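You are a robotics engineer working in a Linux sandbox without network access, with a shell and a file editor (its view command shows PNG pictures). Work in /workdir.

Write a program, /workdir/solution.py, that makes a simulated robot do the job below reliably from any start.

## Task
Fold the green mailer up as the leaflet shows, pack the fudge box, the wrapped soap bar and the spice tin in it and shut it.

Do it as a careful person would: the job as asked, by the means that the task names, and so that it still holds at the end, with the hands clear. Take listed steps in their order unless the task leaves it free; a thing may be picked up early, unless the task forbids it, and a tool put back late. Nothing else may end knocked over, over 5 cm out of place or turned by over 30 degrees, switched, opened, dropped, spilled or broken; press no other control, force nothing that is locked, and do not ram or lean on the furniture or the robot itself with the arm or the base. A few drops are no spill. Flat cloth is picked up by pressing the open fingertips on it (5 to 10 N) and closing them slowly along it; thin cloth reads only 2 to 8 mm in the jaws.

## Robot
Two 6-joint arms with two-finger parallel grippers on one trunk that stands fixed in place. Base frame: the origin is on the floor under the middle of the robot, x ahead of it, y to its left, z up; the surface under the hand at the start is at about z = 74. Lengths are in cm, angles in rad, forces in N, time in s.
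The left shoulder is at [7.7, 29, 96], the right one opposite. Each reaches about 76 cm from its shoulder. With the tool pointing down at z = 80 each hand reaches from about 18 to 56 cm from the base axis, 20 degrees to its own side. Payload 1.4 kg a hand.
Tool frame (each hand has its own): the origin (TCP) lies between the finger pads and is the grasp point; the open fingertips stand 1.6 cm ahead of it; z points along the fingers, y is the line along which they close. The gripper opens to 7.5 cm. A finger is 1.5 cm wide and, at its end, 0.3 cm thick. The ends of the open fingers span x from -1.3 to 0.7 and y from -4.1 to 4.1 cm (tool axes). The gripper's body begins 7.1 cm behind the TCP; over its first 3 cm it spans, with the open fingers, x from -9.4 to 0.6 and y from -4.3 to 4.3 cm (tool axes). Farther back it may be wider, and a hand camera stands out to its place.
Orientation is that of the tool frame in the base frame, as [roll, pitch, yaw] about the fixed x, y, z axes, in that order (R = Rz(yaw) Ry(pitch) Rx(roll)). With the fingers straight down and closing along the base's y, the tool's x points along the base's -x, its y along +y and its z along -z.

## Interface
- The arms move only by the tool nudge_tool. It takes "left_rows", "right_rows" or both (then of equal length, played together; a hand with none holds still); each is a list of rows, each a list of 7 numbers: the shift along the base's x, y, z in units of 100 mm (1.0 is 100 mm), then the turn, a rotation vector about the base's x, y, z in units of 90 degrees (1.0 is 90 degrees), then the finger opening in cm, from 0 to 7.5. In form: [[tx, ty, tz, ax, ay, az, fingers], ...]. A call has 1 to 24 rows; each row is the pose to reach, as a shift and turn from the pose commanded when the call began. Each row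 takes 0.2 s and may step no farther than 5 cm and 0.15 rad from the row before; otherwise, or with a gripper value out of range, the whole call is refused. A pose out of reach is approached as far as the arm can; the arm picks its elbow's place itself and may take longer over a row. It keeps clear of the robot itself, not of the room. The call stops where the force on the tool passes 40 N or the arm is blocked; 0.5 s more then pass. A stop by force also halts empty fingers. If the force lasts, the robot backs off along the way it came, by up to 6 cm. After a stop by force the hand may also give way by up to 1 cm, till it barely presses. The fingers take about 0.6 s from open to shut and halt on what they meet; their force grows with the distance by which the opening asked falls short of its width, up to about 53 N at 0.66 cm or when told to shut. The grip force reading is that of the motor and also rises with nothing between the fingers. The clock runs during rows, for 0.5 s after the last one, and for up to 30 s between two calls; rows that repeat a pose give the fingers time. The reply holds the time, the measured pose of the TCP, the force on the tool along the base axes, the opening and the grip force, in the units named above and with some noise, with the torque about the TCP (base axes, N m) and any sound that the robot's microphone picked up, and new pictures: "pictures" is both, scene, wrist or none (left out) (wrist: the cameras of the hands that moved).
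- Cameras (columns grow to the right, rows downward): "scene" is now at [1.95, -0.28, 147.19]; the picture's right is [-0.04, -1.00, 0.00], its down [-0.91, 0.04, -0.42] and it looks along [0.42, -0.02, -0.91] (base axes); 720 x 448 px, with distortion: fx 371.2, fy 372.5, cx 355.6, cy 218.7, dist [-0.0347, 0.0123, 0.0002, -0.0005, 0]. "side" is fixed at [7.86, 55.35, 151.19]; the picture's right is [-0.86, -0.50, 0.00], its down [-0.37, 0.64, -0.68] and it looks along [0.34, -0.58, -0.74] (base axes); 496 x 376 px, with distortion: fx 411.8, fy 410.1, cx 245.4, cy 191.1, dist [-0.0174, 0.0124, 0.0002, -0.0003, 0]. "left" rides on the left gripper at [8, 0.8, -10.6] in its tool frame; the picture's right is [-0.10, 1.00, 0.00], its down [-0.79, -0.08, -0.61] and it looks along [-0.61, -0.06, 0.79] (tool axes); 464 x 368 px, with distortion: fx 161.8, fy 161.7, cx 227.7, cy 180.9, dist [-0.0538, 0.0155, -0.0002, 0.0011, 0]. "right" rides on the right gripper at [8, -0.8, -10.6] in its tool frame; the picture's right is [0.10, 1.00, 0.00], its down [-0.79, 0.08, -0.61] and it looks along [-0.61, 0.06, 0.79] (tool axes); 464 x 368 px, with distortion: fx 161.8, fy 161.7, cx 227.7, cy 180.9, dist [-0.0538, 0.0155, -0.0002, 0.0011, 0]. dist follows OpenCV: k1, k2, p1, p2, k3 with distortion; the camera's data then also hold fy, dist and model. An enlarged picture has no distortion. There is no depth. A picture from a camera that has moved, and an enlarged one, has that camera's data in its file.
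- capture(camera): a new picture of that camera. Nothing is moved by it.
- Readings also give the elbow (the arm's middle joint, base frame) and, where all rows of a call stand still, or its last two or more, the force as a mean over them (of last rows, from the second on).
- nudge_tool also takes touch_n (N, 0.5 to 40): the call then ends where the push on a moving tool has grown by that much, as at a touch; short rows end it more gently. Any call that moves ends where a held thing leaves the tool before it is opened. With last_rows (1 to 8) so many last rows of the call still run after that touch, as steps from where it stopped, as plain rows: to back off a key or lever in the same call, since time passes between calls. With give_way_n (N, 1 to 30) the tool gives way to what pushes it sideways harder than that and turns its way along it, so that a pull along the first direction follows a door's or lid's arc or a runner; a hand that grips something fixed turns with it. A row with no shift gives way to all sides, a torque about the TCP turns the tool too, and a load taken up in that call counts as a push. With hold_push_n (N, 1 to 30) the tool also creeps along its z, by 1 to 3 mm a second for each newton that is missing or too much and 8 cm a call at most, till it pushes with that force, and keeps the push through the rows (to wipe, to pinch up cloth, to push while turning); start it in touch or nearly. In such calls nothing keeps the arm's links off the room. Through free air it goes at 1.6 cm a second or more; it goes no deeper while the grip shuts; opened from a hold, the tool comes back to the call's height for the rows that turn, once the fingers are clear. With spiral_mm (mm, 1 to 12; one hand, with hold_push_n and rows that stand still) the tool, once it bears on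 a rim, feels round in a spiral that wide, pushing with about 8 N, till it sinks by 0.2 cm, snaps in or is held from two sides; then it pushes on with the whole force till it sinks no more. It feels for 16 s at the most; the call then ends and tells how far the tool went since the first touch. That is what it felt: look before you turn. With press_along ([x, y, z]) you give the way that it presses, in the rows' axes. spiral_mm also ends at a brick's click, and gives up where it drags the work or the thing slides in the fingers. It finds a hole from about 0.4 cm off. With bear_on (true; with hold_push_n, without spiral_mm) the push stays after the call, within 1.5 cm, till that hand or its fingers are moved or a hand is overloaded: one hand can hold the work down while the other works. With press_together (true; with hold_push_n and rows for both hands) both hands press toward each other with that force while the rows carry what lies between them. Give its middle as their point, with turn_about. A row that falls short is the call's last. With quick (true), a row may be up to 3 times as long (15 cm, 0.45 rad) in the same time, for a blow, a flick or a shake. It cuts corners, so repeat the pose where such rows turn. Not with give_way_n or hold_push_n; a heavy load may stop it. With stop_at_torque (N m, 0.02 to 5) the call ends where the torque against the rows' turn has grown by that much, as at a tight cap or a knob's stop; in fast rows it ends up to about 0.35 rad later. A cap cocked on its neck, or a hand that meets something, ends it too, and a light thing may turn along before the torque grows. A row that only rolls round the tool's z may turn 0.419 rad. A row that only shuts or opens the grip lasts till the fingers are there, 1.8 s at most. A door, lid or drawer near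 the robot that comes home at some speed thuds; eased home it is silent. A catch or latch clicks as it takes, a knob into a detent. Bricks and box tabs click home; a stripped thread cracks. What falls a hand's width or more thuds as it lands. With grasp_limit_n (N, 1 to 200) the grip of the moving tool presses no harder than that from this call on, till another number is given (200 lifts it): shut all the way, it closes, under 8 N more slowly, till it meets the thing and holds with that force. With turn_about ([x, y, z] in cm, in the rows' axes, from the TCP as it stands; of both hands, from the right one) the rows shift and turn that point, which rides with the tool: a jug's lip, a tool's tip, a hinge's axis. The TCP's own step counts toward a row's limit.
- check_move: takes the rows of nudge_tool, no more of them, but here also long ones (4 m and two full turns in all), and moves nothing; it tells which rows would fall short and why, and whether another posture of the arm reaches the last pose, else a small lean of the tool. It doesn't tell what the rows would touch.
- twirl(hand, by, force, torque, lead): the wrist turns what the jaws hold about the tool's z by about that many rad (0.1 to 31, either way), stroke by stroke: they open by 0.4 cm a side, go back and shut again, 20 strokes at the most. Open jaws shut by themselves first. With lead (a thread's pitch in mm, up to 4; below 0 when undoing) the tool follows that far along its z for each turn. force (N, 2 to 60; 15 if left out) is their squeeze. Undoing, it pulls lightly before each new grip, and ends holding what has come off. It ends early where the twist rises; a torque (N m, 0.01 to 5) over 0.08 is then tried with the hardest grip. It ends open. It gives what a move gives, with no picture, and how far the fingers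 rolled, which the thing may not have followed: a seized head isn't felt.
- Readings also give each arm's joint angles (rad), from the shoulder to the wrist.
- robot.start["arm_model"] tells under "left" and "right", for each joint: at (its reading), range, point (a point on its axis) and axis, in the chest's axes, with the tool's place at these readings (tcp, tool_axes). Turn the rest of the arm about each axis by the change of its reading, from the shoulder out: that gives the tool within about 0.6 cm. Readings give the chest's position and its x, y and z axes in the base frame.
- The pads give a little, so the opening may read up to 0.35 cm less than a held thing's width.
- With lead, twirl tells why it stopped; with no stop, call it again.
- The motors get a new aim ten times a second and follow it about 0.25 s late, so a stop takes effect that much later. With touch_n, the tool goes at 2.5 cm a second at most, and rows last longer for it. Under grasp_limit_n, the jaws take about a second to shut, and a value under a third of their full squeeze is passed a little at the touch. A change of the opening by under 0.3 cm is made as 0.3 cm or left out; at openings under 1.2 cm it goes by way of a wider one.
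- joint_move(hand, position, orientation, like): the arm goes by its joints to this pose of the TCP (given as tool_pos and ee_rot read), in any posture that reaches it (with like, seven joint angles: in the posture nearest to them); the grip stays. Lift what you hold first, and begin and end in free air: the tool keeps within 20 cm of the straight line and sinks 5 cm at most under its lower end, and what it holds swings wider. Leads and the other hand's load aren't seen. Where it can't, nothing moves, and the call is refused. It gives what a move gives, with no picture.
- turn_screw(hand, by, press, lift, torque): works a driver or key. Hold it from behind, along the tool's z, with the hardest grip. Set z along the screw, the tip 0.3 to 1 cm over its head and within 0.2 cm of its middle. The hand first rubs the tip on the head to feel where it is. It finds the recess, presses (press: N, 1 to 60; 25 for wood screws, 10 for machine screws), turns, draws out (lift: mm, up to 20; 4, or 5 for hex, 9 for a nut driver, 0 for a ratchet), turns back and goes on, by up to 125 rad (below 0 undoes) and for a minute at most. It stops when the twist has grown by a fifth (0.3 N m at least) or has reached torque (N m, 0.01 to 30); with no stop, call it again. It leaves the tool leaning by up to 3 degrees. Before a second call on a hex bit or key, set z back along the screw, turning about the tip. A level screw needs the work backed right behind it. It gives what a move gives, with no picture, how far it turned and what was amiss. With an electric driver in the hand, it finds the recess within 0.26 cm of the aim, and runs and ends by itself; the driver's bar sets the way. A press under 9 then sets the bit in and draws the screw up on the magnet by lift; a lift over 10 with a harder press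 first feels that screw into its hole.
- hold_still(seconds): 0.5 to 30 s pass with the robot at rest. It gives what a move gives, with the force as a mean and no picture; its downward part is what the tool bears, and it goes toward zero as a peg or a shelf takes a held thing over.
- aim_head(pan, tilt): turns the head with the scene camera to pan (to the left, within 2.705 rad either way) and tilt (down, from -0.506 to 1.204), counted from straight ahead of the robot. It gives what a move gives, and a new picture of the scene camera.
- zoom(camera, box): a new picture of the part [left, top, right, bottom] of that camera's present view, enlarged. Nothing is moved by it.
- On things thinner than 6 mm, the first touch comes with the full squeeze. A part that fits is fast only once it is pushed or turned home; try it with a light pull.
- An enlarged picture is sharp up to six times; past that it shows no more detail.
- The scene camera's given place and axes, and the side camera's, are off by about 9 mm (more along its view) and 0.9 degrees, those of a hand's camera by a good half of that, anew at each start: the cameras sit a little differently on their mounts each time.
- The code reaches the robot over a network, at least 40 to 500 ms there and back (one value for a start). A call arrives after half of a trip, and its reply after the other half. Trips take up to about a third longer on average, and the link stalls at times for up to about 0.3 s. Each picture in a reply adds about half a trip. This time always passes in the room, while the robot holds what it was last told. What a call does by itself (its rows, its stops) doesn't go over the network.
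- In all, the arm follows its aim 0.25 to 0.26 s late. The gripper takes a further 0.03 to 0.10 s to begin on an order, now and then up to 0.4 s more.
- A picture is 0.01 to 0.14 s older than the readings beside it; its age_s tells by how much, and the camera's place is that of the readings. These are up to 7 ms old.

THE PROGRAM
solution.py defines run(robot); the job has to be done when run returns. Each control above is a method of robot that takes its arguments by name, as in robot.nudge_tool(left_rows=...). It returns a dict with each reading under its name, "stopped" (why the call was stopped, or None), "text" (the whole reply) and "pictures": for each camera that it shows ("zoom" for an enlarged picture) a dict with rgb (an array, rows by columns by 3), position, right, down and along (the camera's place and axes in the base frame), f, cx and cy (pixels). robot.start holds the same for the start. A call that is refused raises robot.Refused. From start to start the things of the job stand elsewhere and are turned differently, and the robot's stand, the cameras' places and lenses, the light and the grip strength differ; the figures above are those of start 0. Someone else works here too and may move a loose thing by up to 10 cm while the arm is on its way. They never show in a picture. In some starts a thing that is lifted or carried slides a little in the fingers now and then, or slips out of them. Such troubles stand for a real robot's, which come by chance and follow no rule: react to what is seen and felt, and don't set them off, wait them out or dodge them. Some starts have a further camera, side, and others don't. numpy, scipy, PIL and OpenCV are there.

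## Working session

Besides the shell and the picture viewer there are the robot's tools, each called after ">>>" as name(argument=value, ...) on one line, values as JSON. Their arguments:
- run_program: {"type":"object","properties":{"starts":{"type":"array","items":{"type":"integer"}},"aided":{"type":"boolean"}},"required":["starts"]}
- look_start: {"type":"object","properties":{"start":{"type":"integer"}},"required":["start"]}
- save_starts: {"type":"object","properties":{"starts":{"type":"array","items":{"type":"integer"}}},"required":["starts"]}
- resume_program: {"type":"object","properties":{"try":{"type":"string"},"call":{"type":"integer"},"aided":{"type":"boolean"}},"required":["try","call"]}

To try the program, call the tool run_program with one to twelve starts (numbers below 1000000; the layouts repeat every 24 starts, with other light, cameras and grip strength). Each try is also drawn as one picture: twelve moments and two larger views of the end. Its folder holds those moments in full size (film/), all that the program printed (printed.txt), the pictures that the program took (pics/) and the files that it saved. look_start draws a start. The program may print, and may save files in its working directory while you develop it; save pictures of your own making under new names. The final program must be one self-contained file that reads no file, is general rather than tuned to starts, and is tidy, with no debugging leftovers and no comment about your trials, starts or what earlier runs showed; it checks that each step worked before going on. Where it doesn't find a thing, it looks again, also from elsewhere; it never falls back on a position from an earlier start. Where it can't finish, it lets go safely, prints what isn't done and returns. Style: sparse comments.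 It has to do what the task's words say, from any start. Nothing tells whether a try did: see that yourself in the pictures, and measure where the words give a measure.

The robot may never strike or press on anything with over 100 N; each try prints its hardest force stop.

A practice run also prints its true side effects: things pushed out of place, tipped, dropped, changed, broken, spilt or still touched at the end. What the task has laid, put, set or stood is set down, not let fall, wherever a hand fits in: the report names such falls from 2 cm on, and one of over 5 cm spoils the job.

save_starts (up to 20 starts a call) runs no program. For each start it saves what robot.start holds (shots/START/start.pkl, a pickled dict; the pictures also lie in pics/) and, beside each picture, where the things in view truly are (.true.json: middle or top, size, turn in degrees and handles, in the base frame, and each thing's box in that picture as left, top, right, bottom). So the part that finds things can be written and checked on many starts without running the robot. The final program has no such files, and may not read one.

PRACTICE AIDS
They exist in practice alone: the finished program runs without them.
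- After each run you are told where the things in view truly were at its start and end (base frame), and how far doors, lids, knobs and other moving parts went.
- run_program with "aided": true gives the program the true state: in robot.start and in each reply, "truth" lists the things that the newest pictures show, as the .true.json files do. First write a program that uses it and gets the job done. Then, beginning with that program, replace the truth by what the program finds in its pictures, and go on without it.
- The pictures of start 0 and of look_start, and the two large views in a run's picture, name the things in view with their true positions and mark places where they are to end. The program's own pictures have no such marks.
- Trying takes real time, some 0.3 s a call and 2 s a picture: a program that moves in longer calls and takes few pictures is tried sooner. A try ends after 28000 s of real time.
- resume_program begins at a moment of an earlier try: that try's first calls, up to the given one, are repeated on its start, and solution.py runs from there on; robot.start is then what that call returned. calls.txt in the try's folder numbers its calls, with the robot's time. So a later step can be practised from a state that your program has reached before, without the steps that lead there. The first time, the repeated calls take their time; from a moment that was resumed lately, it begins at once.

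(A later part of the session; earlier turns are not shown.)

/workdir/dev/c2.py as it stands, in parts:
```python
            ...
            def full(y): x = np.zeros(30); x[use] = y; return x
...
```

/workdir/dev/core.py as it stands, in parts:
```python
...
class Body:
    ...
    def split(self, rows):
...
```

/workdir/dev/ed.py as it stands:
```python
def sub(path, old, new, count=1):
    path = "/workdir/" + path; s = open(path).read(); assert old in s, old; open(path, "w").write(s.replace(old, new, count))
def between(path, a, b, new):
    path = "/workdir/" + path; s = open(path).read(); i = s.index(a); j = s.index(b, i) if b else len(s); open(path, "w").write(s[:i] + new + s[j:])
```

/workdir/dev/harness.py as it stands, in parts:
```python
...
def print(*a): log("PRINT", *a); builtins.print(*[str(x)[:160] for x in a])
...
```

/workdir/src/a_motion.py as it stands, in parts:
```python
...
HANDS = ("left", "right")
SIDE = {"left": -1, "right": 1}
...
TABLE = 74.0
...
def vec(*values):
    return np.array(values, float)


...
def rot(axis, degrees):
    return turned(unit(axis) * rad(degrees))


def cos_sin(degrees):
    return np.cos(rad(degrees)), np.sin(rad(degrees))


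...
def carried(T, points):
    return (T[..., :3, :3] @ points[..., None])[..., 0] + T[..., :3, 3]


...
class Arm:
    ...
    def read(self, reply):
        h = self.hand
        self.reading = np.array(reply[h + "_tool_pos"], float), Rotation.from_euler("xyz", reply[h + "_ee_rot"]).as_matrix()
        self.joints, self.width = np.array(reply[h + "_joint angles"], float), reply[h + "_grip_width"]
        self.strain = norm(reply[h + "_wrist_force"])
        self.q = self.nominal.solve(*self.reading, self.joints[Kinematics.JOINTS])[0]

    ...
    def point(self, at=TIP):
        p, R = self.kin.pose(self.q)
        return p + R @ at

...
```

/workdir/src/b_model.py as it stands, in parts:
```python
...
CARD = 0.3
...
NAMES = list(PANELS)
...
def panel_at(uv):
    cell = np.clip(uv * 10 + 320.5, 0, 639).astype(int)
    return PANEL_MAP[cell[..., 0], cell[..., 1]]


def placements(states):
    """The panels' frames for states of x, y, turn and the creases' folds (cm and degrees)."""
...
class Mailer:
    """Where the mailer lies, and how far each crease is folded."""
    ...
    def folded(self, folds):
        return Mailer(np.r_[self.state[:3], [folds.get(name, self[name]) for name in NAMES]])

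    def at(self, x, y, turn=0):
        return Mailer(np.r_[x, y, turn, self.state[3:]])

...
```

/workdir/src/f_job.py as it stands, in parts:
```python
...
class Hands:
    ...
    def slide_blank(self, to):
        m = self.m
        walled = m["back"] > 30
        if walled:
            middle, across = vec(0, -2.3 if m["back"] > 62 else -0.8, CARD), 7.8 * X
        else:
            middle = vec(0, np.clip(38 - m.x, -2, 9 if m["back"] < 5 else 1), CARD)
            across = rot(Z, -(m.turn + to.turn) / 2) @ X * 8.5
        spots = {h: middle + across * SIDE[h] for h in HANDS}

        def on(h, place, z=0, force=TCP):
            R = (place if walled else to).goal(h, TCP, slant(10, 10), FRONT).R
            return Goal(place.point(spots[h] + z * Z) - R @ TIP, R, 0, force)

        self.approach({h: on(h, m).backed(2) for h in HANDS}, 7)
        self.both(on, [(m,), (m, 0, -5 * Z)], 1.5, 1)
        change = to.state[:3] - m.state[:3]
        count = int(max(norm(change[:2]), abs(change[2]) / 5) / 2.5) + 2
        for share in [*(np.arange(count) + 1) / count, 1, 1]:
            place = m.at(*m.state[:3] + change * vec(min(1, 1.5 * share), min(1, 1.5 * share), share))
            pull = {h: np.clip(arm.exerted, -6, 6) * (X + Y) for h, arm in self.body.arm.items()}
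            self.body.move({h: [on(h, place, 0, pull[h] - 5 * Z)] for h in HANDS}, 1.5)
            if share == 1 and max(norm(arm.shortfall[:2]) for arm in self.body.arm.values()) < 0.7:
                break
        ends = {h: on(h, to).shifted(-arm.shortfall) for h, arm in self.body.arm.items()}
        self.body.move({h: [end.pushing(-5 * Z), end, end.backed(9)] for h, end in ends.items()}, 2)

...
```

View /workdir/runs/124_start417/film.png

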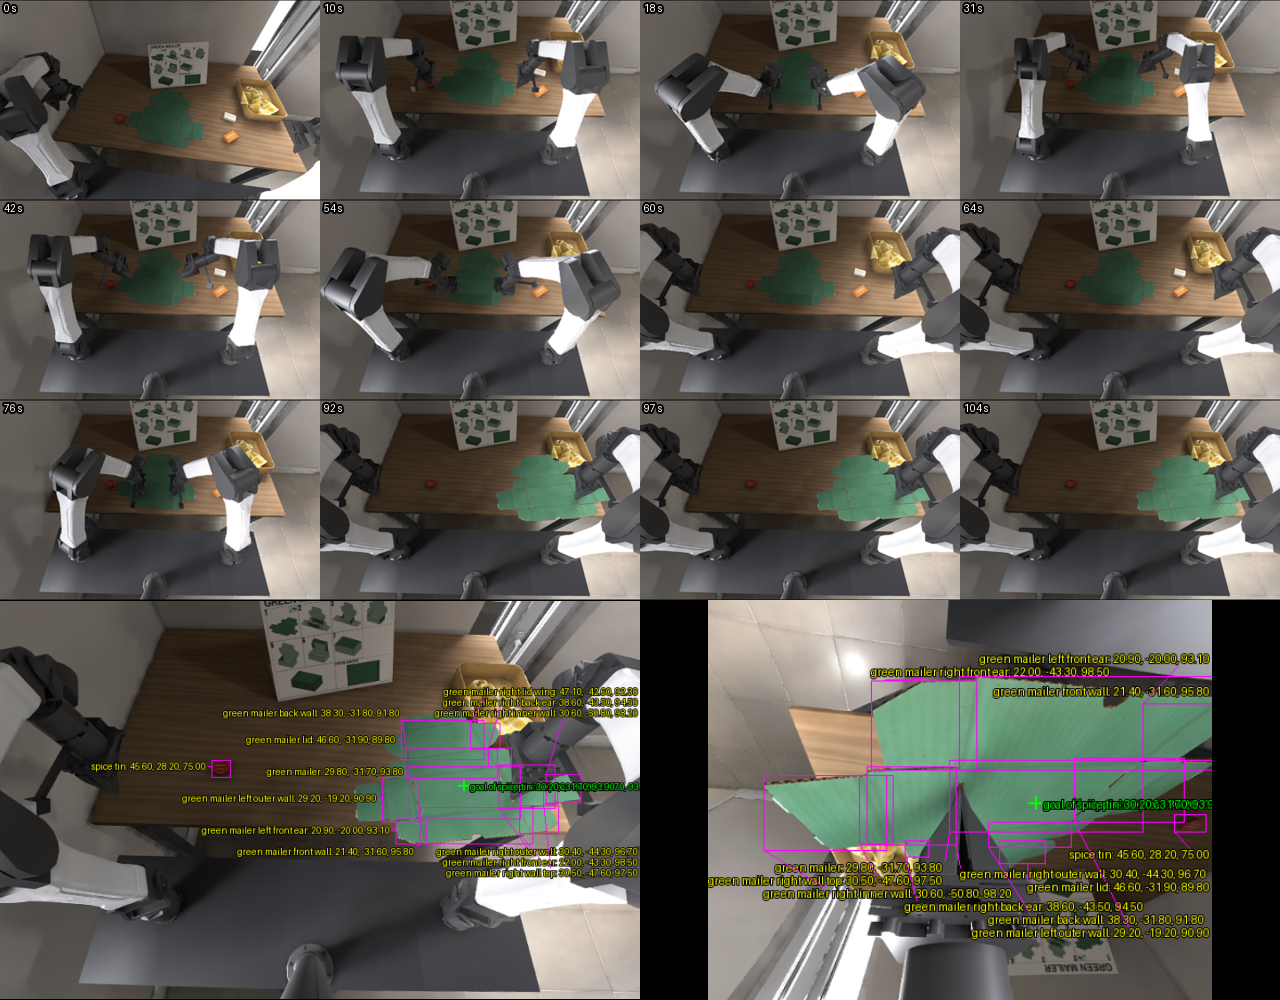

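```bash
cd /workdir; cat src/b_model.py
```

```text
# ---------------------------------------------------------------- the mailer
# Its axes: u along it to the right, v toward the lid, z up. Each panel has its parent, a point and
# the direction of its crease, and its outline on the flat blank. The base's own fold is how far it
# rocks back under the lid's weight.

def blank_panels():
    def mirrored(half):
        return half + [(-u, v) for u, v in half[::-1]]

    notch = [(1.05 * np.cos(a), -11.8 + 1.05 * np.sin(a)) for a in rad([72, 36, 0])]
    panels = {
        "base": (None, (0, 5.65), (-1, 0), mirrored([(9.8, -5.65), (9.8, 5.65)])),
        "front": ("base", (0, -5.65), (-1, 0), mirrored(notch + [(9.5, -11.8), (9.5, -5.65)])),
        "back": ("base", (0, 5.65), (1, 0), mirrored([(9.5, 5.65), (9.5, 11.75)])),
        "lid": ("back", (0, 11.75), (1, 0), mirrored([(8.73, 11.75), (8.73, 22.8)])),
        "flap": ("lid", (0, 22.8), (1, 0), mirrored([(8.26, 22.8), (8.26, 26.2), (7.9, 27.25), (7.2, 27.95), (6.2, 28.3)])),
    }
    ear = [(9.5, 6.1), (14.3, 6.1), (14.76, 6.55), (14.76, 9.98), (12.25, 11.4), (9.5, 11.62)]
    wing = [(8.73, 11.95), (10.15, 12.5), (11.25, 13.2), (12.35, 14.35), (13.3, 15.7), (13.93, 16.85), (13.93, 20.28), (8.73, 22.17)]
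    for h, s in SIDE.items():
        for name, parent, outline in (
                ("outer", "base", [(9.8, -5.8), (15.93, -5.8), (15.93, 5.8), (9.8, 5.8)]),
                ("top", h + " outer", [(15.93, -5.42), (16.57, -5.42), (16.57, 5.42), (15.93, 5.42)]),
                ("inner", h + " top", [(16.57, -5.39), (22.56, -5.07), (22.56, 5.07), (16.57, 5.39)]),
                ("front ear", "front", [(u, -v) for u, v in ear[::-1]]), ("back ear", "back", ear), ("wing", "lid", wing)):
            panels[h + " " + name] = (parent, (s * outline[0][0], 0), (0, -s), [(s * u, v) for u, v in outline[::s]])
    return panels


CARD = 0.3
PANELS = blank_panels()
NAMES = list(PANELS)
PARENTS = [NAMES.index(p[0] or "base") for p in PANELS.values()]
HINGES = np.array([twist(vec(*p[1], 0), vec(*p[2], 0)) for p in PANELS.values()])
OUTLINES = [np.array(p[3]) for p in PANELS.values()]
SIDE_PARTS = ("outer", "top", "inner", "front ear", "back ear")
WINGS = [h + " wing" for h in HANDS]


def panel_map():
    """Which panel covers each millimetre of the blank (-1: none)."""
    cells = np.full((640, 640), -1, np.int16)
    for i, outline in enumerate(OUTLINES):
        cv2.fillPoly(cells, [np.round((outline[:, ::-1] + 32) * 80).astype(np.int32)], i, shift=3)
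    return cells


PANEL_MAP = panel_map()


def panel_at(uv):
    cell = np.clip(uv * 10 + 320.5, 0, 639).astype(int)
    return PANEL_MAP[cell[..., 0], cell[..., 1]]


def placements(states):
    """The panels' frames for states of x, y, turn and the creases' folds (cm and degrees)."""
    T = swings(HINGES, rad(states[..., 3:]))
    T[..., 0, :, :] = swings(twist(TCP, Z), rad(states[..., 2] - 90)) @ T[..., 0, :, :]
    T[..., 0, :2, 3] += states[..., :2]
    T[..., 0, 2, 3] += TABLE + CARD / 2
    for i in range(1, len(NAMES)):
        T[..., i, :, :] = T[..., PARENTS[i], :, :] @ T[..., i, :, :]
    return T


class Mailer:
    """Where the mailer lies, and how far each crease is folded."""

    def __init__(self, state):
        self.state = np.r_[state, np.zeros(len(NAMES) + 3 - len(state))]
        self.x, self.y, self.turn = self.state[:3]
        self.origin, self.R = vec(self.x, self.y, TABLE), rot(Z, self.turn - 90)

    def __getitem__(self, crease):
        return self.state[NAMES.index(crease) + 3]

    def roll(self, h):
        return self[h + " top"] + self[h + " inner"]

    @property
    def latched(self):
        return [h for h in HANDS if self[h + " outer"] > 78 and self.roll(h) > 160]

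    def folded(self, folds):
        return Mailer(np.r_[self.state[:3], [folds.get(name, self[name]) for name in NAMES]])

    def at(self, x, y, turn=0):
        return Mailer(np.r_[x, y, turn, self.state[3:]])

    def pitched(self, degrees, lift):
        """Tipped over its back crease, or for a negative angle over its front crease."""
        new, pivot, R = copy.copy(self), Y * np.copysign(5.65, degrees), rot(X, -degrees)
        new.origin, new.R = self.point(pivot - R @ pivot + Z * lift), self.R @ R
        return new

    def point(self, local):
        return self.origin + local @ self.R.T

    def local(self, point, hand="right"):
        return (point - self.origin) @ self.R * vec(SIDE[hand], 1, 1)

    def surface(self):
        uv = np.mgrid[-23:23:0.6, -12:29:0.6].reshape(2, -1).T
        panel = panel_at(uv)
        return carried(placements(self.state)[panel], np.c_[uv, np.zeros(len(uv))])[panel >= 0]

    def goal(self, hand, point, z, x, grip=None, force=(0, 0, 0), at=TIP):
        """Brings the tool's point `at` to a point. It is given for the right hand; the left gets the mirror image."""
        mirror = vec(SIDE[hand], 1, 1)
        R = self.R @ frame(mirror * z, mirror * x)
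        return Goal(self.point(mirror * point) - R @ (at * vec(1, SIDE[hand], 1)), R, grip, self.R @ (mirror * force))


# ---------------------------------------------------------------- ways through free air

class Room:
    """Distances to the table, the robot's front, some points and some balls."""
    CORNER, CELLS = vec(8, -64, TABLE), (80, 128, 44)

    def __init__(self, points, balls=((), ())):
        free = np.ones(self.CELLS, bool)
        cells = np.round(points - self.CORNER).astype(int)
        free[tuple(cells[((cells >= 0) & (cells < self.CELLS)).all(1)].T)] = False
        for centre, radius in zip(*balls):
            low, high = (np.clip(centre - self.CORNER + way * radius + 0.5, 0, self.CELLS).astype(int) for way in (-1, 1))
            block = tuple(map(slice, low, high))
            free[block] &= norm(np.moveaxis(np.mgrid[block], 0, -1) + self.CORNER - centre, axis=-1) > radius
        self.distance = ndimage.distance_transform_edt(free).astype(np.float32) - 0.2

    def clearance(self, points):
        cells = np.clip(points - self.CORNER + 0.5, 0, np.array(self.CELLS) - 1).astype(int)
        front = np.maximum(points[..., 0] - 14.5, points[..., 2] - 90)
        beyond = np.maximum(points[..., 2] - TABLE - self.CELLS[2], 0)
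        return np.minimum(self.distance[cells[..., 0], cells[..., 1], cells[..., 2]] + beyond,
                          np.minimum(points[..., 2] - TABLE + 0.7, front))

    def route(self, arm, goal, load=()):
        """Goals that take the arm to a goal: straight by its joints if that is clear, else by two postures on the way."""
        kin, grip = arm.kin, max(arm.grip, goal.grip)
        start, end = arm.want, kin.reach(goal)[0]
        blend = np.array([ramp(np.linspace(0, 3, 37), range(4), row) for row in np.eye(4)]).T

        def costs(vias):
            nodes = np.concatenate([np.tile(start, (len(vias), 1, 1)), vias, np.tile(end, (len(vias), 1, 1))], 1)
            points, radii = kin.spheres(blend @ nodes, grip, load)
            danger = np.maximum(2.4 + 0.3 * radii - (self.clearance(points) - radii), 0).max(-1) ** 3
            steps = norm(np.diff(points[:, :, ::6], axis=1), axis=-1).max(-1)
            return steps.sum(-1), (steps * 2 * (danger[:, 1:] + danger[:, :-1])).sum(-1)

        best = np.linspace(start, end, 4)[1:3]
        if costs(best[None])[1][0] < 6:
            return [Goal(goal.p, goal.R, goal.grip, q=end)]
        outward = -Y * SIDE[arm.hand]
        near = [[q] + [kin.solve(p + shift, R, q)[0] for shift in
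                       (-7 * R[:, 2], 9 * Z, 10 * outward + 4 * Z, 6 * Z - 7 * X, 16 * outward + 10 * Z - 5 * X)]
                for q in (start, end) for p, R in [kin.pose(q)]]
        vias = np.array([best] + [[a, b] for a in near[0] for b in near[1]])
        noise, low = np.random.default_rng(0), np.maximum(kin.low + 0.06, [-9, -9, 0.5, -9, -9, -9])
        for spread in np.geomspace(0.25, 0.04, 9):
            kept = vias[np.argsort(sum(costs(vias)))[:4]]
            changes = noise.normal(size=(10, 4, 2, 6)) * (noise.random((10, 4, 2, 6)) < 0.5) * vec(0.5, 0.6, 0.7, 1, 1, 1.5)
            vias = np.r_[kept, np.clip(kept + spread * changes, low, kin.high - 0.06).reshape(-1, 2, 6)]
        return [Goal(*kin.pose(q), opening, q=q) for q, opening in zip((*vias[np.argmin(sum(costs(vias)))], end), (grip, grip, goal.grip))]
```

```bash
cd /workdir; cat src/e_poses.py
```

```text
# ---------------------------------------------------------------- where the fingers go
# Each is a goal for hand h at mailer m, written for the right hand in the mailer's axes.

FRONT, OUTWARD = -Y, X
LID_HINGE, LID_LENGTH = vec(0, 5.65, 6.25), 11.05


def lean(tilt, bearing=0):
    """The fingers' way for a hand that leans by tilt: at bearing 0 outward, at 90 toward the robot."""
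    (c, s), (out, front) = cos_sin(tilt), cos_sin(bearing)
    return -vec(s * out, -s * front, c)


def slant(out, front):
    return -vec(np.tan(rad(out)), -np.tan(rad(front)), 1)


def tilted(out, front):
    R = rot(Y, out) @ rot(X, front)
    return -R[:, 2], -R[:, 1]


def finger(grip, which):
    return vec(0, which * grip / 2, 1.6)


def panel_axes(flat, inner, fold):
    """The way along a panel and its inner normal, once it is folded from these."""
    c, s = cos_sin(fold)
    return flat * c + inner * s, inner * c - flat * s


def at_side_edge(m, h, fold, u, z, push, lift):
    along, normal = panel_axes(OUTWARD, Z, fold)
    aslant = rot(Z, 9)
    return m.goal(h, vec(u - 6.4, 0, z) + 6.4 * along, aslant @ slant(min(15, 85 - fold), -9), aslant @ FRONT, 7.5,
                  normal * lift - along * push, finger(7.5, -1))


def round_inner_wall(m, h, depth, grip, slope, front):
    along = panel_axes(OUTWARD, Z, slope)[0]
    return m.goal(h, vec(16.5, 0, CARD) + along * (6 - depth), panel_axes(-along, Y, front)[0], FRONT, grip)


def at_front_wall(m, h, fold, gain, gap=0):
    """The front finger's pad lifts the wall by its edge, and later its tip pushes on the face."""
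    along, normal = panel_axes(FRONT, Z, fold)
    front, grip = ramp(fold, [60, 150], [18, 8]), ramp(fold, [50, 100], [7.5, 4])
    below = np.clip(6.3 * np.sin(rad(m["front"])) - 0.15, 0.3, 1.6)
    tip = along * 6.3 + below * slant(0, front) if fold < 72 else along * 4.65 - normal * 0.2
    low = ramp(m["front"], [6, 10], [3, 0])
    lift = gain * ramp(fold - m["front"], [0, 15, 60, 80], [0, 4.2, 4.5, 5.5]) - ramp(fold - m["front"], [0, 8], [low, 0])
    force = normal * lift - along * ramp(fold, [30, 60], [6 + low, 0])
    return m.goal(h, vec(5, -5.65 - gap, 0.15) + tip, slant(ramp(fold, [20, 110], [14, 27]), front), OUTWARD, grip,
                  force, finger(grip, 1))


def under_lid(m, h, fold, gain, r, u, gap=0):
    along, normal = panel_axes(Y, Z, fold)
    tip = vec(u, 5.65, 0.15) + along * r - normal * (ramp(fold, [20, 70, 110], [2.6, 1.2, 0.6]) + gap)
    way = lean(ramp(fold, [20, 70, 120, 160], [58, 55, 40, 25]), ramp(fold, [20, 60, 110, 150], [5, -10, -10, 0]))
    return m.goal(h, np.maximum(tip, (-99, -99, 1.5)), way, FRONT, 0, normal * gain * 27 / r)


def on_back_wall(m, h, fold, r, press):
    return m.goal(h, vec(3, 5.65, 0.5) + panel_axes(Y, Z, fold)[0] * r, slant(15, -3), FRONT, 0, press * vec(0, -0.08, -1))


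def at_ear(m, h, wall, fold, gain, gap=0):
    back = wall == "back"
    give = ramp(fold, [0, 20, 60, 100, 140, 175], [0, 3, 3, 0, -6, -14]) * (gain > 0)
    up, inner = panel_axes(Y if back else FRONT, Z, m[wall] + give)
    along, normal = panel_axes(OUTWARD, inner, fold)
    tip = (vec(9.5, 5.65 if back else -5.65, 0.15) + up * (ramp(fold, [90, 150], [2.2, 1.5]) + 0.4 * back)
           + along * ramp(fold, [0, 40, 100, 150], [3.4, 2.8, 2.8, 3.5]) - normal * (0.6 + gap))
    if back:
        tilt, bearing, roll = (ramp(fold, [20, 45, 60, 80, 100, 140, 160], row) for row in (
            [55, 50, 45, 45, 45, 45, 45], [-6, 25, 48, 65, 72, 76, 76], [8, 10, 5, 15, 35, 52, 55]))
        z = lean(tilt, bearing)
        x = rot(-z, roll) @ frame(z, rot(Z, -bearing) @ FRONT)[:, 0]
    else:
        z = slant(ramp(fold, [-30, 0, 90], [5, 10, 25]), ramp(fold, [0, 90, 170], [10, 12, 5]))
        x = rot(Z, np.clip(fold, 30, 90)) @ -OUTWARD
    return m.goal(h, tip, z, x, 0, normal * gain * ramp(fold, [60, 130, 175], [1.3, 2, 3]))


def round_ear(m, h, wall, fold, grip, press=0, u=9.7):
    back = wall == "back"
    up, inner = panel_axes(Y if back else FRONT, Z, fold)
    tilt = 40 - 0.7 * (92 - fold) if back else 18 + 0.7 * (92 - fold)
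    return m.goal(h, vec(u, 5.65 if back else -5.65, 0.15) + up * 2.6 + inner * 3.7, *tilted(0, tilt), grip, -press * Z, TCP)


def lifting_side(m, h, fold, slope, r, grip, lift=0):
    along, normal = panel_axes(OUTWARD, Z, fold)
    tip = vec(9.8, 0, 0.15) + along * 6.77 + panel_axes(OUTWARD, Z, slope)[0] * r
    return m.goal(h, tip, *tilted(90 - slope, 25), grip, normal * lift)


def rolling_side(m, h, u, z, out, grip, push=0, press=0):
    """The outer finger stands the outer wall up while the inner one rolls the inner wall over."""
    return m.goal(h, vec(u, ramp(out, [28, 55], [3.1, 1.5]), z), *tilted(out, ramp(out, [0, 28, 55], [49, 42, 30])), grip,
                  vec(-push, 0, -press), finger(grip, -1))


def astride_side(m, h, back, grip, press=0):
    return m.goal(h, vec(9.55, 3.1, 2), *tilted(0, 49), grip).backed(back).pushing(-press * Z)


def astride_front(m, h, grip):
    return m.goal(h, vec(3.2, -5.65, 3.8), slant(18, 4), OUTWARD, grip)


def on_ridge(m, h, z, press, inward=0):
    return m.goal(h, vec(9.4 - inward / 20, -4.1, z), *tilted(-inward, 56), 1.5, -press * Z, PALM)


def round_lid(m, h, fold, u, ahead, grip, r=6.8, pull=0):
    """From the side, with the front fingertip that far ahead of the lid."""
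    up, inner = panel_axes(Z, FRONT, fold)
    return m.goal(h, LID_HINGE + OUTWARD * u + up * r + inner * ahead, panel_axes(-up, -OUTWARD, 58)[0], up, grip,
                  (inner - up) * pull, finger(grip, -1))


def round_wing(m, h, fold, tilt, grip, r=4):
    up, inner = panel_axes(Z, FRONT, lid_tilt(m))
    along = panel_axes(OUTWARD, inner, fold)[0]
    return m.goal(h, LID_HINGE + OUTWARD * 8.73 + up * 7.2 + along * r, panel_axes(-up, -along, tilt)[0], along, grip, at=TCP)


def lid_tilt(m):
    return m["back"] + m["lid"] - 90


def on_outside(lid, r, flap=0, s=0):
    """A point on the outside of the lid, or of its flap."""
    along, inner = panel_axes(Z, FRONT, lid + flap)
    return LID_HINGE + OUTWARD * 1.5 + panel_axes(Z, FRONT, lid)[0] * r + along * s - inner * 0.15


def from_top(tilt, out):
    return panel_axes(-panel_axes(Z, FRONT, tilt)[0], -OUTWARD, out)[0], OUTWARD


def at_flap(m, h, lid, fold, tilt, grip, s, force, at):
    return m.goal(h, on_outside(lid, LID_LENGTH, fold - lid, s), *from_top(tilt, 10), grip, force, at)


def under_flap(m, h, v, z, tilt):
    return m.goal(h, (1.5, v, z), *from_top(tilt, 10), 2)


def over_corner(m, h, lid, flap, s, r, gap, press=0, push=0, least_tilt=0):
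    """The front finger on the flap and the rear one on the lid."""
    front, inner = on_outside(lid, LID_LENGTH, flap, s), panel_axes(Z, FRONT, lid)[1]
    span = on_outside(lid, r) - front
    tilt = max(least_tilt, np.degrees(np.arctan2(span[2], span[1])))
    grip = min(7.5, span @ inner / (panel_axes(Y, Z, tilt)[0] @ inner) + gap)
    return m.goal(h, front, *from_top(tilt, 16), grip, vec(0, push, -press), finger(grip, 1))


def on_lid(m, h, lid, r, press=0, tilt=0, grip=7.5):
    return m.goal(h, on_outside(lid, r), *from_top(tilt, 10), grip, -press * Z, finger(grip, -1))


def beside_box(m, h):
    return m.goal(h, (16, 0, 19), lean(55), OUTWARD, 0)


def parked(h):
    return Goal(vec(27, -40 * SIDE[h], 98), frame(-Z, -X), 0)


def round_good(kind, centre, axes, grip, tilt=24):
    """The hand leans along the first of the good's axes and closes along the second."""
    return Goal(centre + axes @ vec(0.5 if kind == "tin" else tilt / 18.5, 0, 1.1), axes @ frame(panel_axes(-Z, -X, tilt)[0], X), grip)


def grips_on(good, askew, opening):
    """The grips from which a good can be laid in the mailer, or those that just serve to shift it."""
    tilts, sways, skews = ((24, 5, -14), (0, -10, 10), (0, -15, 15)) if askew else ([24], [0], [0])
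    turns = range(0, 360, 30) if good.kind == "tin" else [turn + skew for turn in (0, 180) for skew in skews]
    return [round_good(good.kind, good.centre + Z * abs(sway) / 20, rot(Z, turn) @ good.axes @ rot(X, sway), opening, tilt)
            for sway in sways for tilt in tilts for turn in turns]


SIGHTS = [((12, 0, 10), lean(0), FRONT), ((22, 0, 7), lean(15), FRONT), ((14, -4, 12), tilted(45, 25)[0], FRONT),
          ((11, 3, 7), tilted(0, 49)[0], FRONT), ((12, -8, 14), slant(10, -10), FRONT), ((20, -8, 16), lean(10), FRONT - X),
          ((11, 6, 10), lean(55, -10), FRONT), ((10, 3, 13), lean(58), Z), ((13, 2, 13), lean(55), OUTWARD),
          ((13, -3, 15), slant(16, 20), OUTWARD), ((15, -2, 9), tilted(0, 20)[0], OUTWARD), ((15, -4, 7), slant(18, 4), OUTWARD)]
```

```bash
cd /workdir; cat dev/mock.py | head -120; grep -h "^LOOK\[4[0-9]\]" runs/1[12]*/log.txt | head -0; for d in runs/1[0-2]*_start*; do s=${d##*start}; l=$((s%24)); x=$(grep -m1 "^LOOK" $d/log.txt 2>/dev/null | awk '{print $2}'); [ -n "$x" ] && echo "$l $x"; done | sort -n | awk '!s[$1]++' | tr '\n' ' '
```

```text
"""Kinematic dry run: python3 dev/mock.py layouts... ; prints reach, keep-out and clearance troubles."""
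import sys, glob, json, pickle, os, time
src = "".join(open(f).read() for f in sorted(glob.glob("/workdir/src/*.py")))
exec(src + "\nMOCK, USE_TRUTH, GOODS_TRUTH, SPY_ZOOMS, RESUME, LAST = True, True, True, False, None, 99\n" + open("/workdir/dev/harness.py").read())
os.chdir("/tmp")
class Mock:
    Refused = KeyError
    def __init__(s, n):
        s.start = pickle.load(open(f"/workdir/shots/{n}/start.pkl", "rb")); T = {}
        for f in sorted(glob.glob(f"/workdir/shots/{n}/pics/*.true.json")):
            d = json.load(open(f))
            for t in (d if isinstance(d, list) else d.get("things", d)): T.setdefault(t["name"], t)
        s.start["truth"] = list(T.values()); s.arm = {h: Arm(h, s.start) for h in HANDS}; s.t = 0; s.bad = {}
    def flag(s, what, value):
        key = (s.spy.k if "k" in vars(s.spy) else 0, s.spy.step, what); s.bad[key] = max(s.bad.get(key, -99), value)
    def nudge_tool(s, left_rows=None, right_rows=None, **k):
        rows = {h: r for h, r in (("left", left_rows), ("right", right_rows)) if r}; base = {h: s.arm[h].sent for h in rows}; job = s.spy.job
        assert len({len(r) for r in rows.values()}) == 1
        free = job.m and "go" in (sys._getframe(5).f_code.co_name,) or job.m and sys._getframe(6).f_code.co_name == "carry"
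        room = Room(np.r_[job.things(), job.m.surface()] if free else job.clutter) if job.m else None
        for i in range(len(next(iter(rows.values())))):
            for h, r in rows.items():
                a, r = s.arm[h], r[i]; p, R = base[h][0] + vec(*r[:3]) * 10, turned(vec(*r[3:6]) * np.pi / 2) @ base[h][1]
                assert norm(p - a.sent[0]) < 5 and norm(rotvec(R @ a.sent[1].T)) < 0.15 and 0 <= r[6] <= 7.5
                a.sent = p, R; a.q, miss = a.kin.solve(p, R, a.q); a.width = r[6]
                if miss > 1.5: s.flag(h + " cmd miss", miss)
                cam = p + R @ vec(8, 0, -11.7)
                if cam[0] < 19 and cam[2] < 93: s.flag(h + " keepout", 19 - cam[0])
                if room:
                    c, rr = a.kin.spheres(a.q, a.width); keep = slice(None) if free else c[:, 2] > 79; gap = (room.clearance(c) - rr)[keep].min()
                    if gap < 0.3: s.flag(h + (" route" if free else " clutter/body"), -gap)
            (c1, r1), (c2, r2) = (a.kin.spheres(a.q, a.width) for a in s.arm.values())
            gap = (norm(c1[:, None] - c2, axis=-1) - r1[:, None] - r2).min()
            if gap < 4.2: s.flag("arms gap", -gap)
            s.t += 0.2
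        s.t += 0.9; out = dict(stopped=None, text="heard: click" if s.spy.step == "roll_side" and any(a.contact is PALM for a in job.body.arm.values()) else "", t=s.t)
        for h, a in s.arm.items():
            b = job.body.arm[h]; p, R = b.nominal.pose(b.want)
            w = a.width if a.width > 0.3 else 4.6 if s.spy.step == "pack" else 0.2
            out.update({h + "_tool_pos": p, h + "_ee_rot": Rotation.from_matrix(R).as_euler("xyz"), h + "_joint angles": np.insert(b.want, 2, 0), h + "_grip_width": w, h + "_wrist_force": [0, 0, 0]})
        return out
    def aim_head(s, **k): return dict(text="", pictures=s.start["pictures"])
    capture = aim_head
    def joint_move(s, **k): raise KeyError()
_path = Arm.path
def path(a, goal, speed):
    out = _path(a, goal, speed); p, R = a.kin.pose(out[-1, :6]); miss = norm(np.r_[p - goal.p, 20 * rotvec(R @ goal.R.T)])
    if miss > 0.3: R0.flag(a.hand + " IK miss", miss)
    return out
Arm.path = path
Eyes.gauge_head = lambda e, blank: blank
Eyes.sight = lambda e, h, blank: []
Eyes.wrist = lambda e, h: None
_spy = Spy.__init__
def spy(s, robot): _spy(s, robot); robot.spy = s; s.keep = set(s.fresh)
Spy.__init__ = spy
def truth(s, m): s.fresh = set(s.keep); s.derive(); s.fresh = set(); return m.at(*s.pose)
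Spy.truth = truth
log = lambda *a: None
if os.environ.get("V"): log = builtins.print
for n in map(int, sys.argv[1:]):
    R0 = Mock(n); t0 = time.time(); builtins.print("layout", n); run(R0)
    for (k, step, what), v in R0.bad.items(): builtins.print(f"   {k} {step}: {what} {v:.1f}")
    builtins.print(f"   cpu {time.time() - t0:.0f}")
0 (33.4,0.0,1) 1 (29.1,11.4,-10) 2 (38.6,1.6,5) 3 (43.1,7.7,-52) 4 (38.7,12.6,-53) 5 (41.2,-2.0,-1) 6 (27.9,-6.4,20) 7 (36.7,-3.6,37) 8 (45.6,3.9,16) 9 (45.4,0.8,-5) 10 (35.6,1.8,29) 11 (44.0,4.7,-0) 12 (45.8,5.5,-30) 13 (32.8,-8.3,-33) 14 (30.3,-6.5,-31) 15 (47.5,-6.0,-32) 16 (45.8,3.7,-16) 17 (28.8,-5.1,8) 18 (40.0,-7.0,24) 19 (32.7,-4.0,-49) 20 (41.6,-8.1,34) 21 (41.0,-1.5,-4) 22 (45.5,-0.6,-4) 23 (34.2,-9.8,-17) 
```

```bash
cd /workdir
cat > /tmp/e1.py <<'EOF'
exec(open('/workdir/dev/ed.py').read())
sub('src/f_job.py', '''        if walled:
            middle, across = vec(0, -2.3 if m["back"] > 62 else -0.8, CARD), 7.8 * X
        else:
            middle = vec(0, np.clip(38 - m.x, -2, 9 if m["back"] < 5 else 1), CARD)
            across = rot(Z, -(m.turn + to.turn) / 2) @ X * 8.5
        spots = {h: middle + across * SIDE[h] for h in HANDS}
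''', '''        spots = {h: vec(7.5 * SIDE[h], -2.3 if m["back"] > 62 else -0.8, CARD) if walled else pressing_spot(m, to, h) for h in HANDS}
''')
sub('src/e_poses.py', '''def at_side_edge(m, h''', '''def pressing_spot(m, to, h):
    """A spot that lies flat, is handy at both places, and is clear of the creases and slots that a fingertip could catch in."""
    uv = np.mgrid[-15:15.1:0.5, -11:22:0.5].reshape(2, -1).T
    panel, spots = panel_at(uv), np.c_[uv, np.full(len(uv), CARD)]
    heights = carried(placements(m.folded({"base": 0}).state)[panel], spots)[:, 2] - TABLE
    costs = 99.0 * ((panel < 0) | (heights > 1))
    for margin in (1, 1.5, 2, 2.5):
        around = uv + margin * np.array(cos_sin(np.arange(0, 360, 45))).T[:, None]
        costs += 3 / margin * ((panel_at(around) != panel) | (panel == 0) & (np.abs(around[..., 0]) > 8.9)).any(0)
    for place in (m, to):
        x, y, _ = place.point(spots).T
        aside = (place.y - y) * SIDE[h]
        costs += 3 * np.maximum(30.5 - x, 0) + 0.5 * np.maximum(x - 45, 0) + 2 * np.maximum(7.5 - aside, 0) + 0.1 * np.hypot(x - 38, aside - 13)
    return spots[np.argmin(costs)]


def at_side_edge(m, h''')
EOF
python3 /tmp/e1.py
cat > /tmp/t1.py <<'EOF'
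import glob
exec("".join(open(f).read() for f in sorted(glob.glob("/workdir/src/*.py"))))
L = "0 (33.4,0.0,1) 1 (29.1,11.4,-10) 2 (38.6,1.6,5) 3 (43.1,7.7,-52) 4 (38.7,12.6,-53) 5 (41.2,-2.0,-1) 6 (27.9,-6.4,20) 7 (36.7,-3.6,37) 8 (45.6,3.9,16) 9 (45.4,0.8,-5) 10 (35.6,1.8,29) 11 (44.0,4.7,-0) 12 (45.8,5.5,-30) 13 (32.8,-8.3,-33) 14 (30.3,-6.5,-31) 15 (47.5,-6.0,-32) 16 (45.8,3.7,-16) 17 (28.8,-5.1,8) 18 (40.0,-7.0,24) 19 (32.7,-4.0,-49) 20 (41.6,-8.1,34) 21 (41.5,-2,32) 22 (45.5,-0.6,-4) 23 (34.2,-9.8,-17)".split()
for n, p in zip(L[::2], L[1::2]):
    m = Mailer(eval(p)); to = m.at(np.clip(m.x, 31, 40), 0, 0)
    out = []
    for h in HANDS:
        s = pressing_spot(m, to, h)
        out.append(f"{NAMES[panel_at(s[:2])]:16s} {s[:2]} {m.point(s)[:2].round()} {to.point(s)[:2].round()}")
    print(n, p, *out)
m = Mailer([36, 2, 3]).folded({"base": 14, "back": 14, "front": 12, "left inner": 40, "right inner": 40, "left outer": 3})
print([pressing_spot(m, m.at(32, 0, 0), h) for h in HANDS])
m = Mailer([28, 2, 10]).folded({"base": 14, "back": 14, "front": 12, "left inner": 40, "right inner": 40, "left outer": 3})
print([pressing_spot(m, m.at(32, 0, 0), h) for h in HANDS])
EOF
python3 /tmp/t1.py
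```

```text
0 (33.4,0.0,1) left outer       [-13.   3.] [36. 13.] [36. 13.] right outer      [13.  3.] [ 37. -13.] [ 36. -13.]
1 (29.1,11.4,-10) left outer       [-13.   3.] [34. 24.] [34. 13.] right back ear   [12.  9.] [36. -2.] [ 40. -12.]
2 (38.6,1.6,5) left outer       [-13.   -0.5] [37. 15.] [38. 13.] right outer      [13. -1.] [ 39. -11.] [ 38. -13.]
3 (43.1,7.7,-52) front            [-6.5 -9. ] [43. 19.] [31.  6.] right outer      [12.5  2.5] [35. -2.] [ 42. -12.]
4 (38.7,12.6,-53) left outer       [-12.5  -3. ] [47. 23.] [36. 12.] right outer      [12.5  3. ] [31.  3.] [ 42. -12.]
5 (41.2,-2.0,-1) left outer       [-13.  -2.] [39. 11.] [38. 13.] right outer      [13. -2.] [ 39. -15.] [ 38. -13.]
6 (27.9,-6.4,20) left back ear    [-11.5   9.5] [33.  8.] [40. 12.] right outer      [13.  3.] [ 35. -18.] [ 34. -13.]
7 (36.7,-3.6,37) left outer       [-12.5   2.5] [31.  8.] [39. 12.] right outer      [12.5 -1. ] [ 43. -14.] [ 36. -12.]
8 (45.6,3.9,16) left outer       [-13.  -2.] [40. 16.] [38. 13.] right outer      [12.5 -3. ] [46. -9.] [ 37. -12.]
9 (45.4,0.8,-5) left outer       [-13.  -2.] [45. 14.] [38. 13.] right outer      [13. -2.] [ 42. -12.] [ 38. -13.]
10 (35.6,1.8,29) left outer       [-13.    2.5] [31. 14.] [38. 13.] right outer      [13.  2.] [44. -9.] [ 38. -13.]
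11 (44.0,4.7,-0) left outer       [-13.  -3.] [41. 18.] [37. 13.] right outer      [13. -3.] [41. -8.] [ 37. -13.]
12 (45.8,5.5,-30) left front ear   [-11.5  -8.5] [44. 20.] [32. 12.] right outer      [13. -2.] [38. -5.] [ 38. -13.]
13 (32.8,-8.3,-33) left outer       [-13.   3.] [42.  1.] [36. 13.] right back ear   [11.5  8.5] [ 34. -23.] [ 41. -12.]
14 (30.3,-6.5,-31) left outer       [-13.   3.] [40.  3.] [34. 13.] right back ear   [11.5  8.5] [ 32. -21.] [ 40. -12.]
15 (47.5,-6.0,-32) left front ear   [-11.5  -9.5] [46.  9.] [30. 12.] right outer      [13. -2.] [ 39. -16.] [ 38. -13.]
16 (45.8,3.7,-16) left outer       [-12.5  -3. ] [46. 17.] [37. 12.] right outer      [13. -2.] [40. -8.] [ 38. -13.]
17 (28.8,-5.1,8) left back ear    [-12.5   8.5] [35.  8.] [40. 12.] right outer      [13.  3.] [ 34. -18.] [ 34. -13.]
18 (40.0,-7.0,24) left outer       [-13.  -2.] [33.  4.] [38. 13.] right outer      [13. -2.] [ 43. -20.] [ 38. -13.]
19 (32.7,-4.0,-49) left outer       [-13.   1.] [43.  4.] [34. 13.] right back ear   [11.5  9.5] [ 30. -19.] [ 42. -12.]
20 (41.6,-8.1,34) left outer       [-13.  -2.] [33.  2.] [38. 13.] right outer      [12.5 -3. ] [ 46. -20.] [ 37. -12.]
21 (41.5,-2,32) left outer       [-13.  -2.] [33.  8.] [38. 13.] right outer      [12.5 -3. ] [ 46. -14.] [ 37. -12.]
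22 (45.5,-0.6,-4) left outer       [-13.  -2.] [44. 13.] [38. 13.] right outer      [13. -2.] [ 43. -13.] [ 38. -13.]
23 (34.2,-9.8,-17) left outer       [-13.   3.] [41.  2.] [37. 13.] right outer      [12.5  3. ] [ 33. -23.] [ 37. -12.]
[array([-13. ,   3. ,   0.3]), array([13. ,  3. ,  0.3])]
[array([-7.5,  7.5,  0.3]), array([13. ,  3. ,  0.3])]
```

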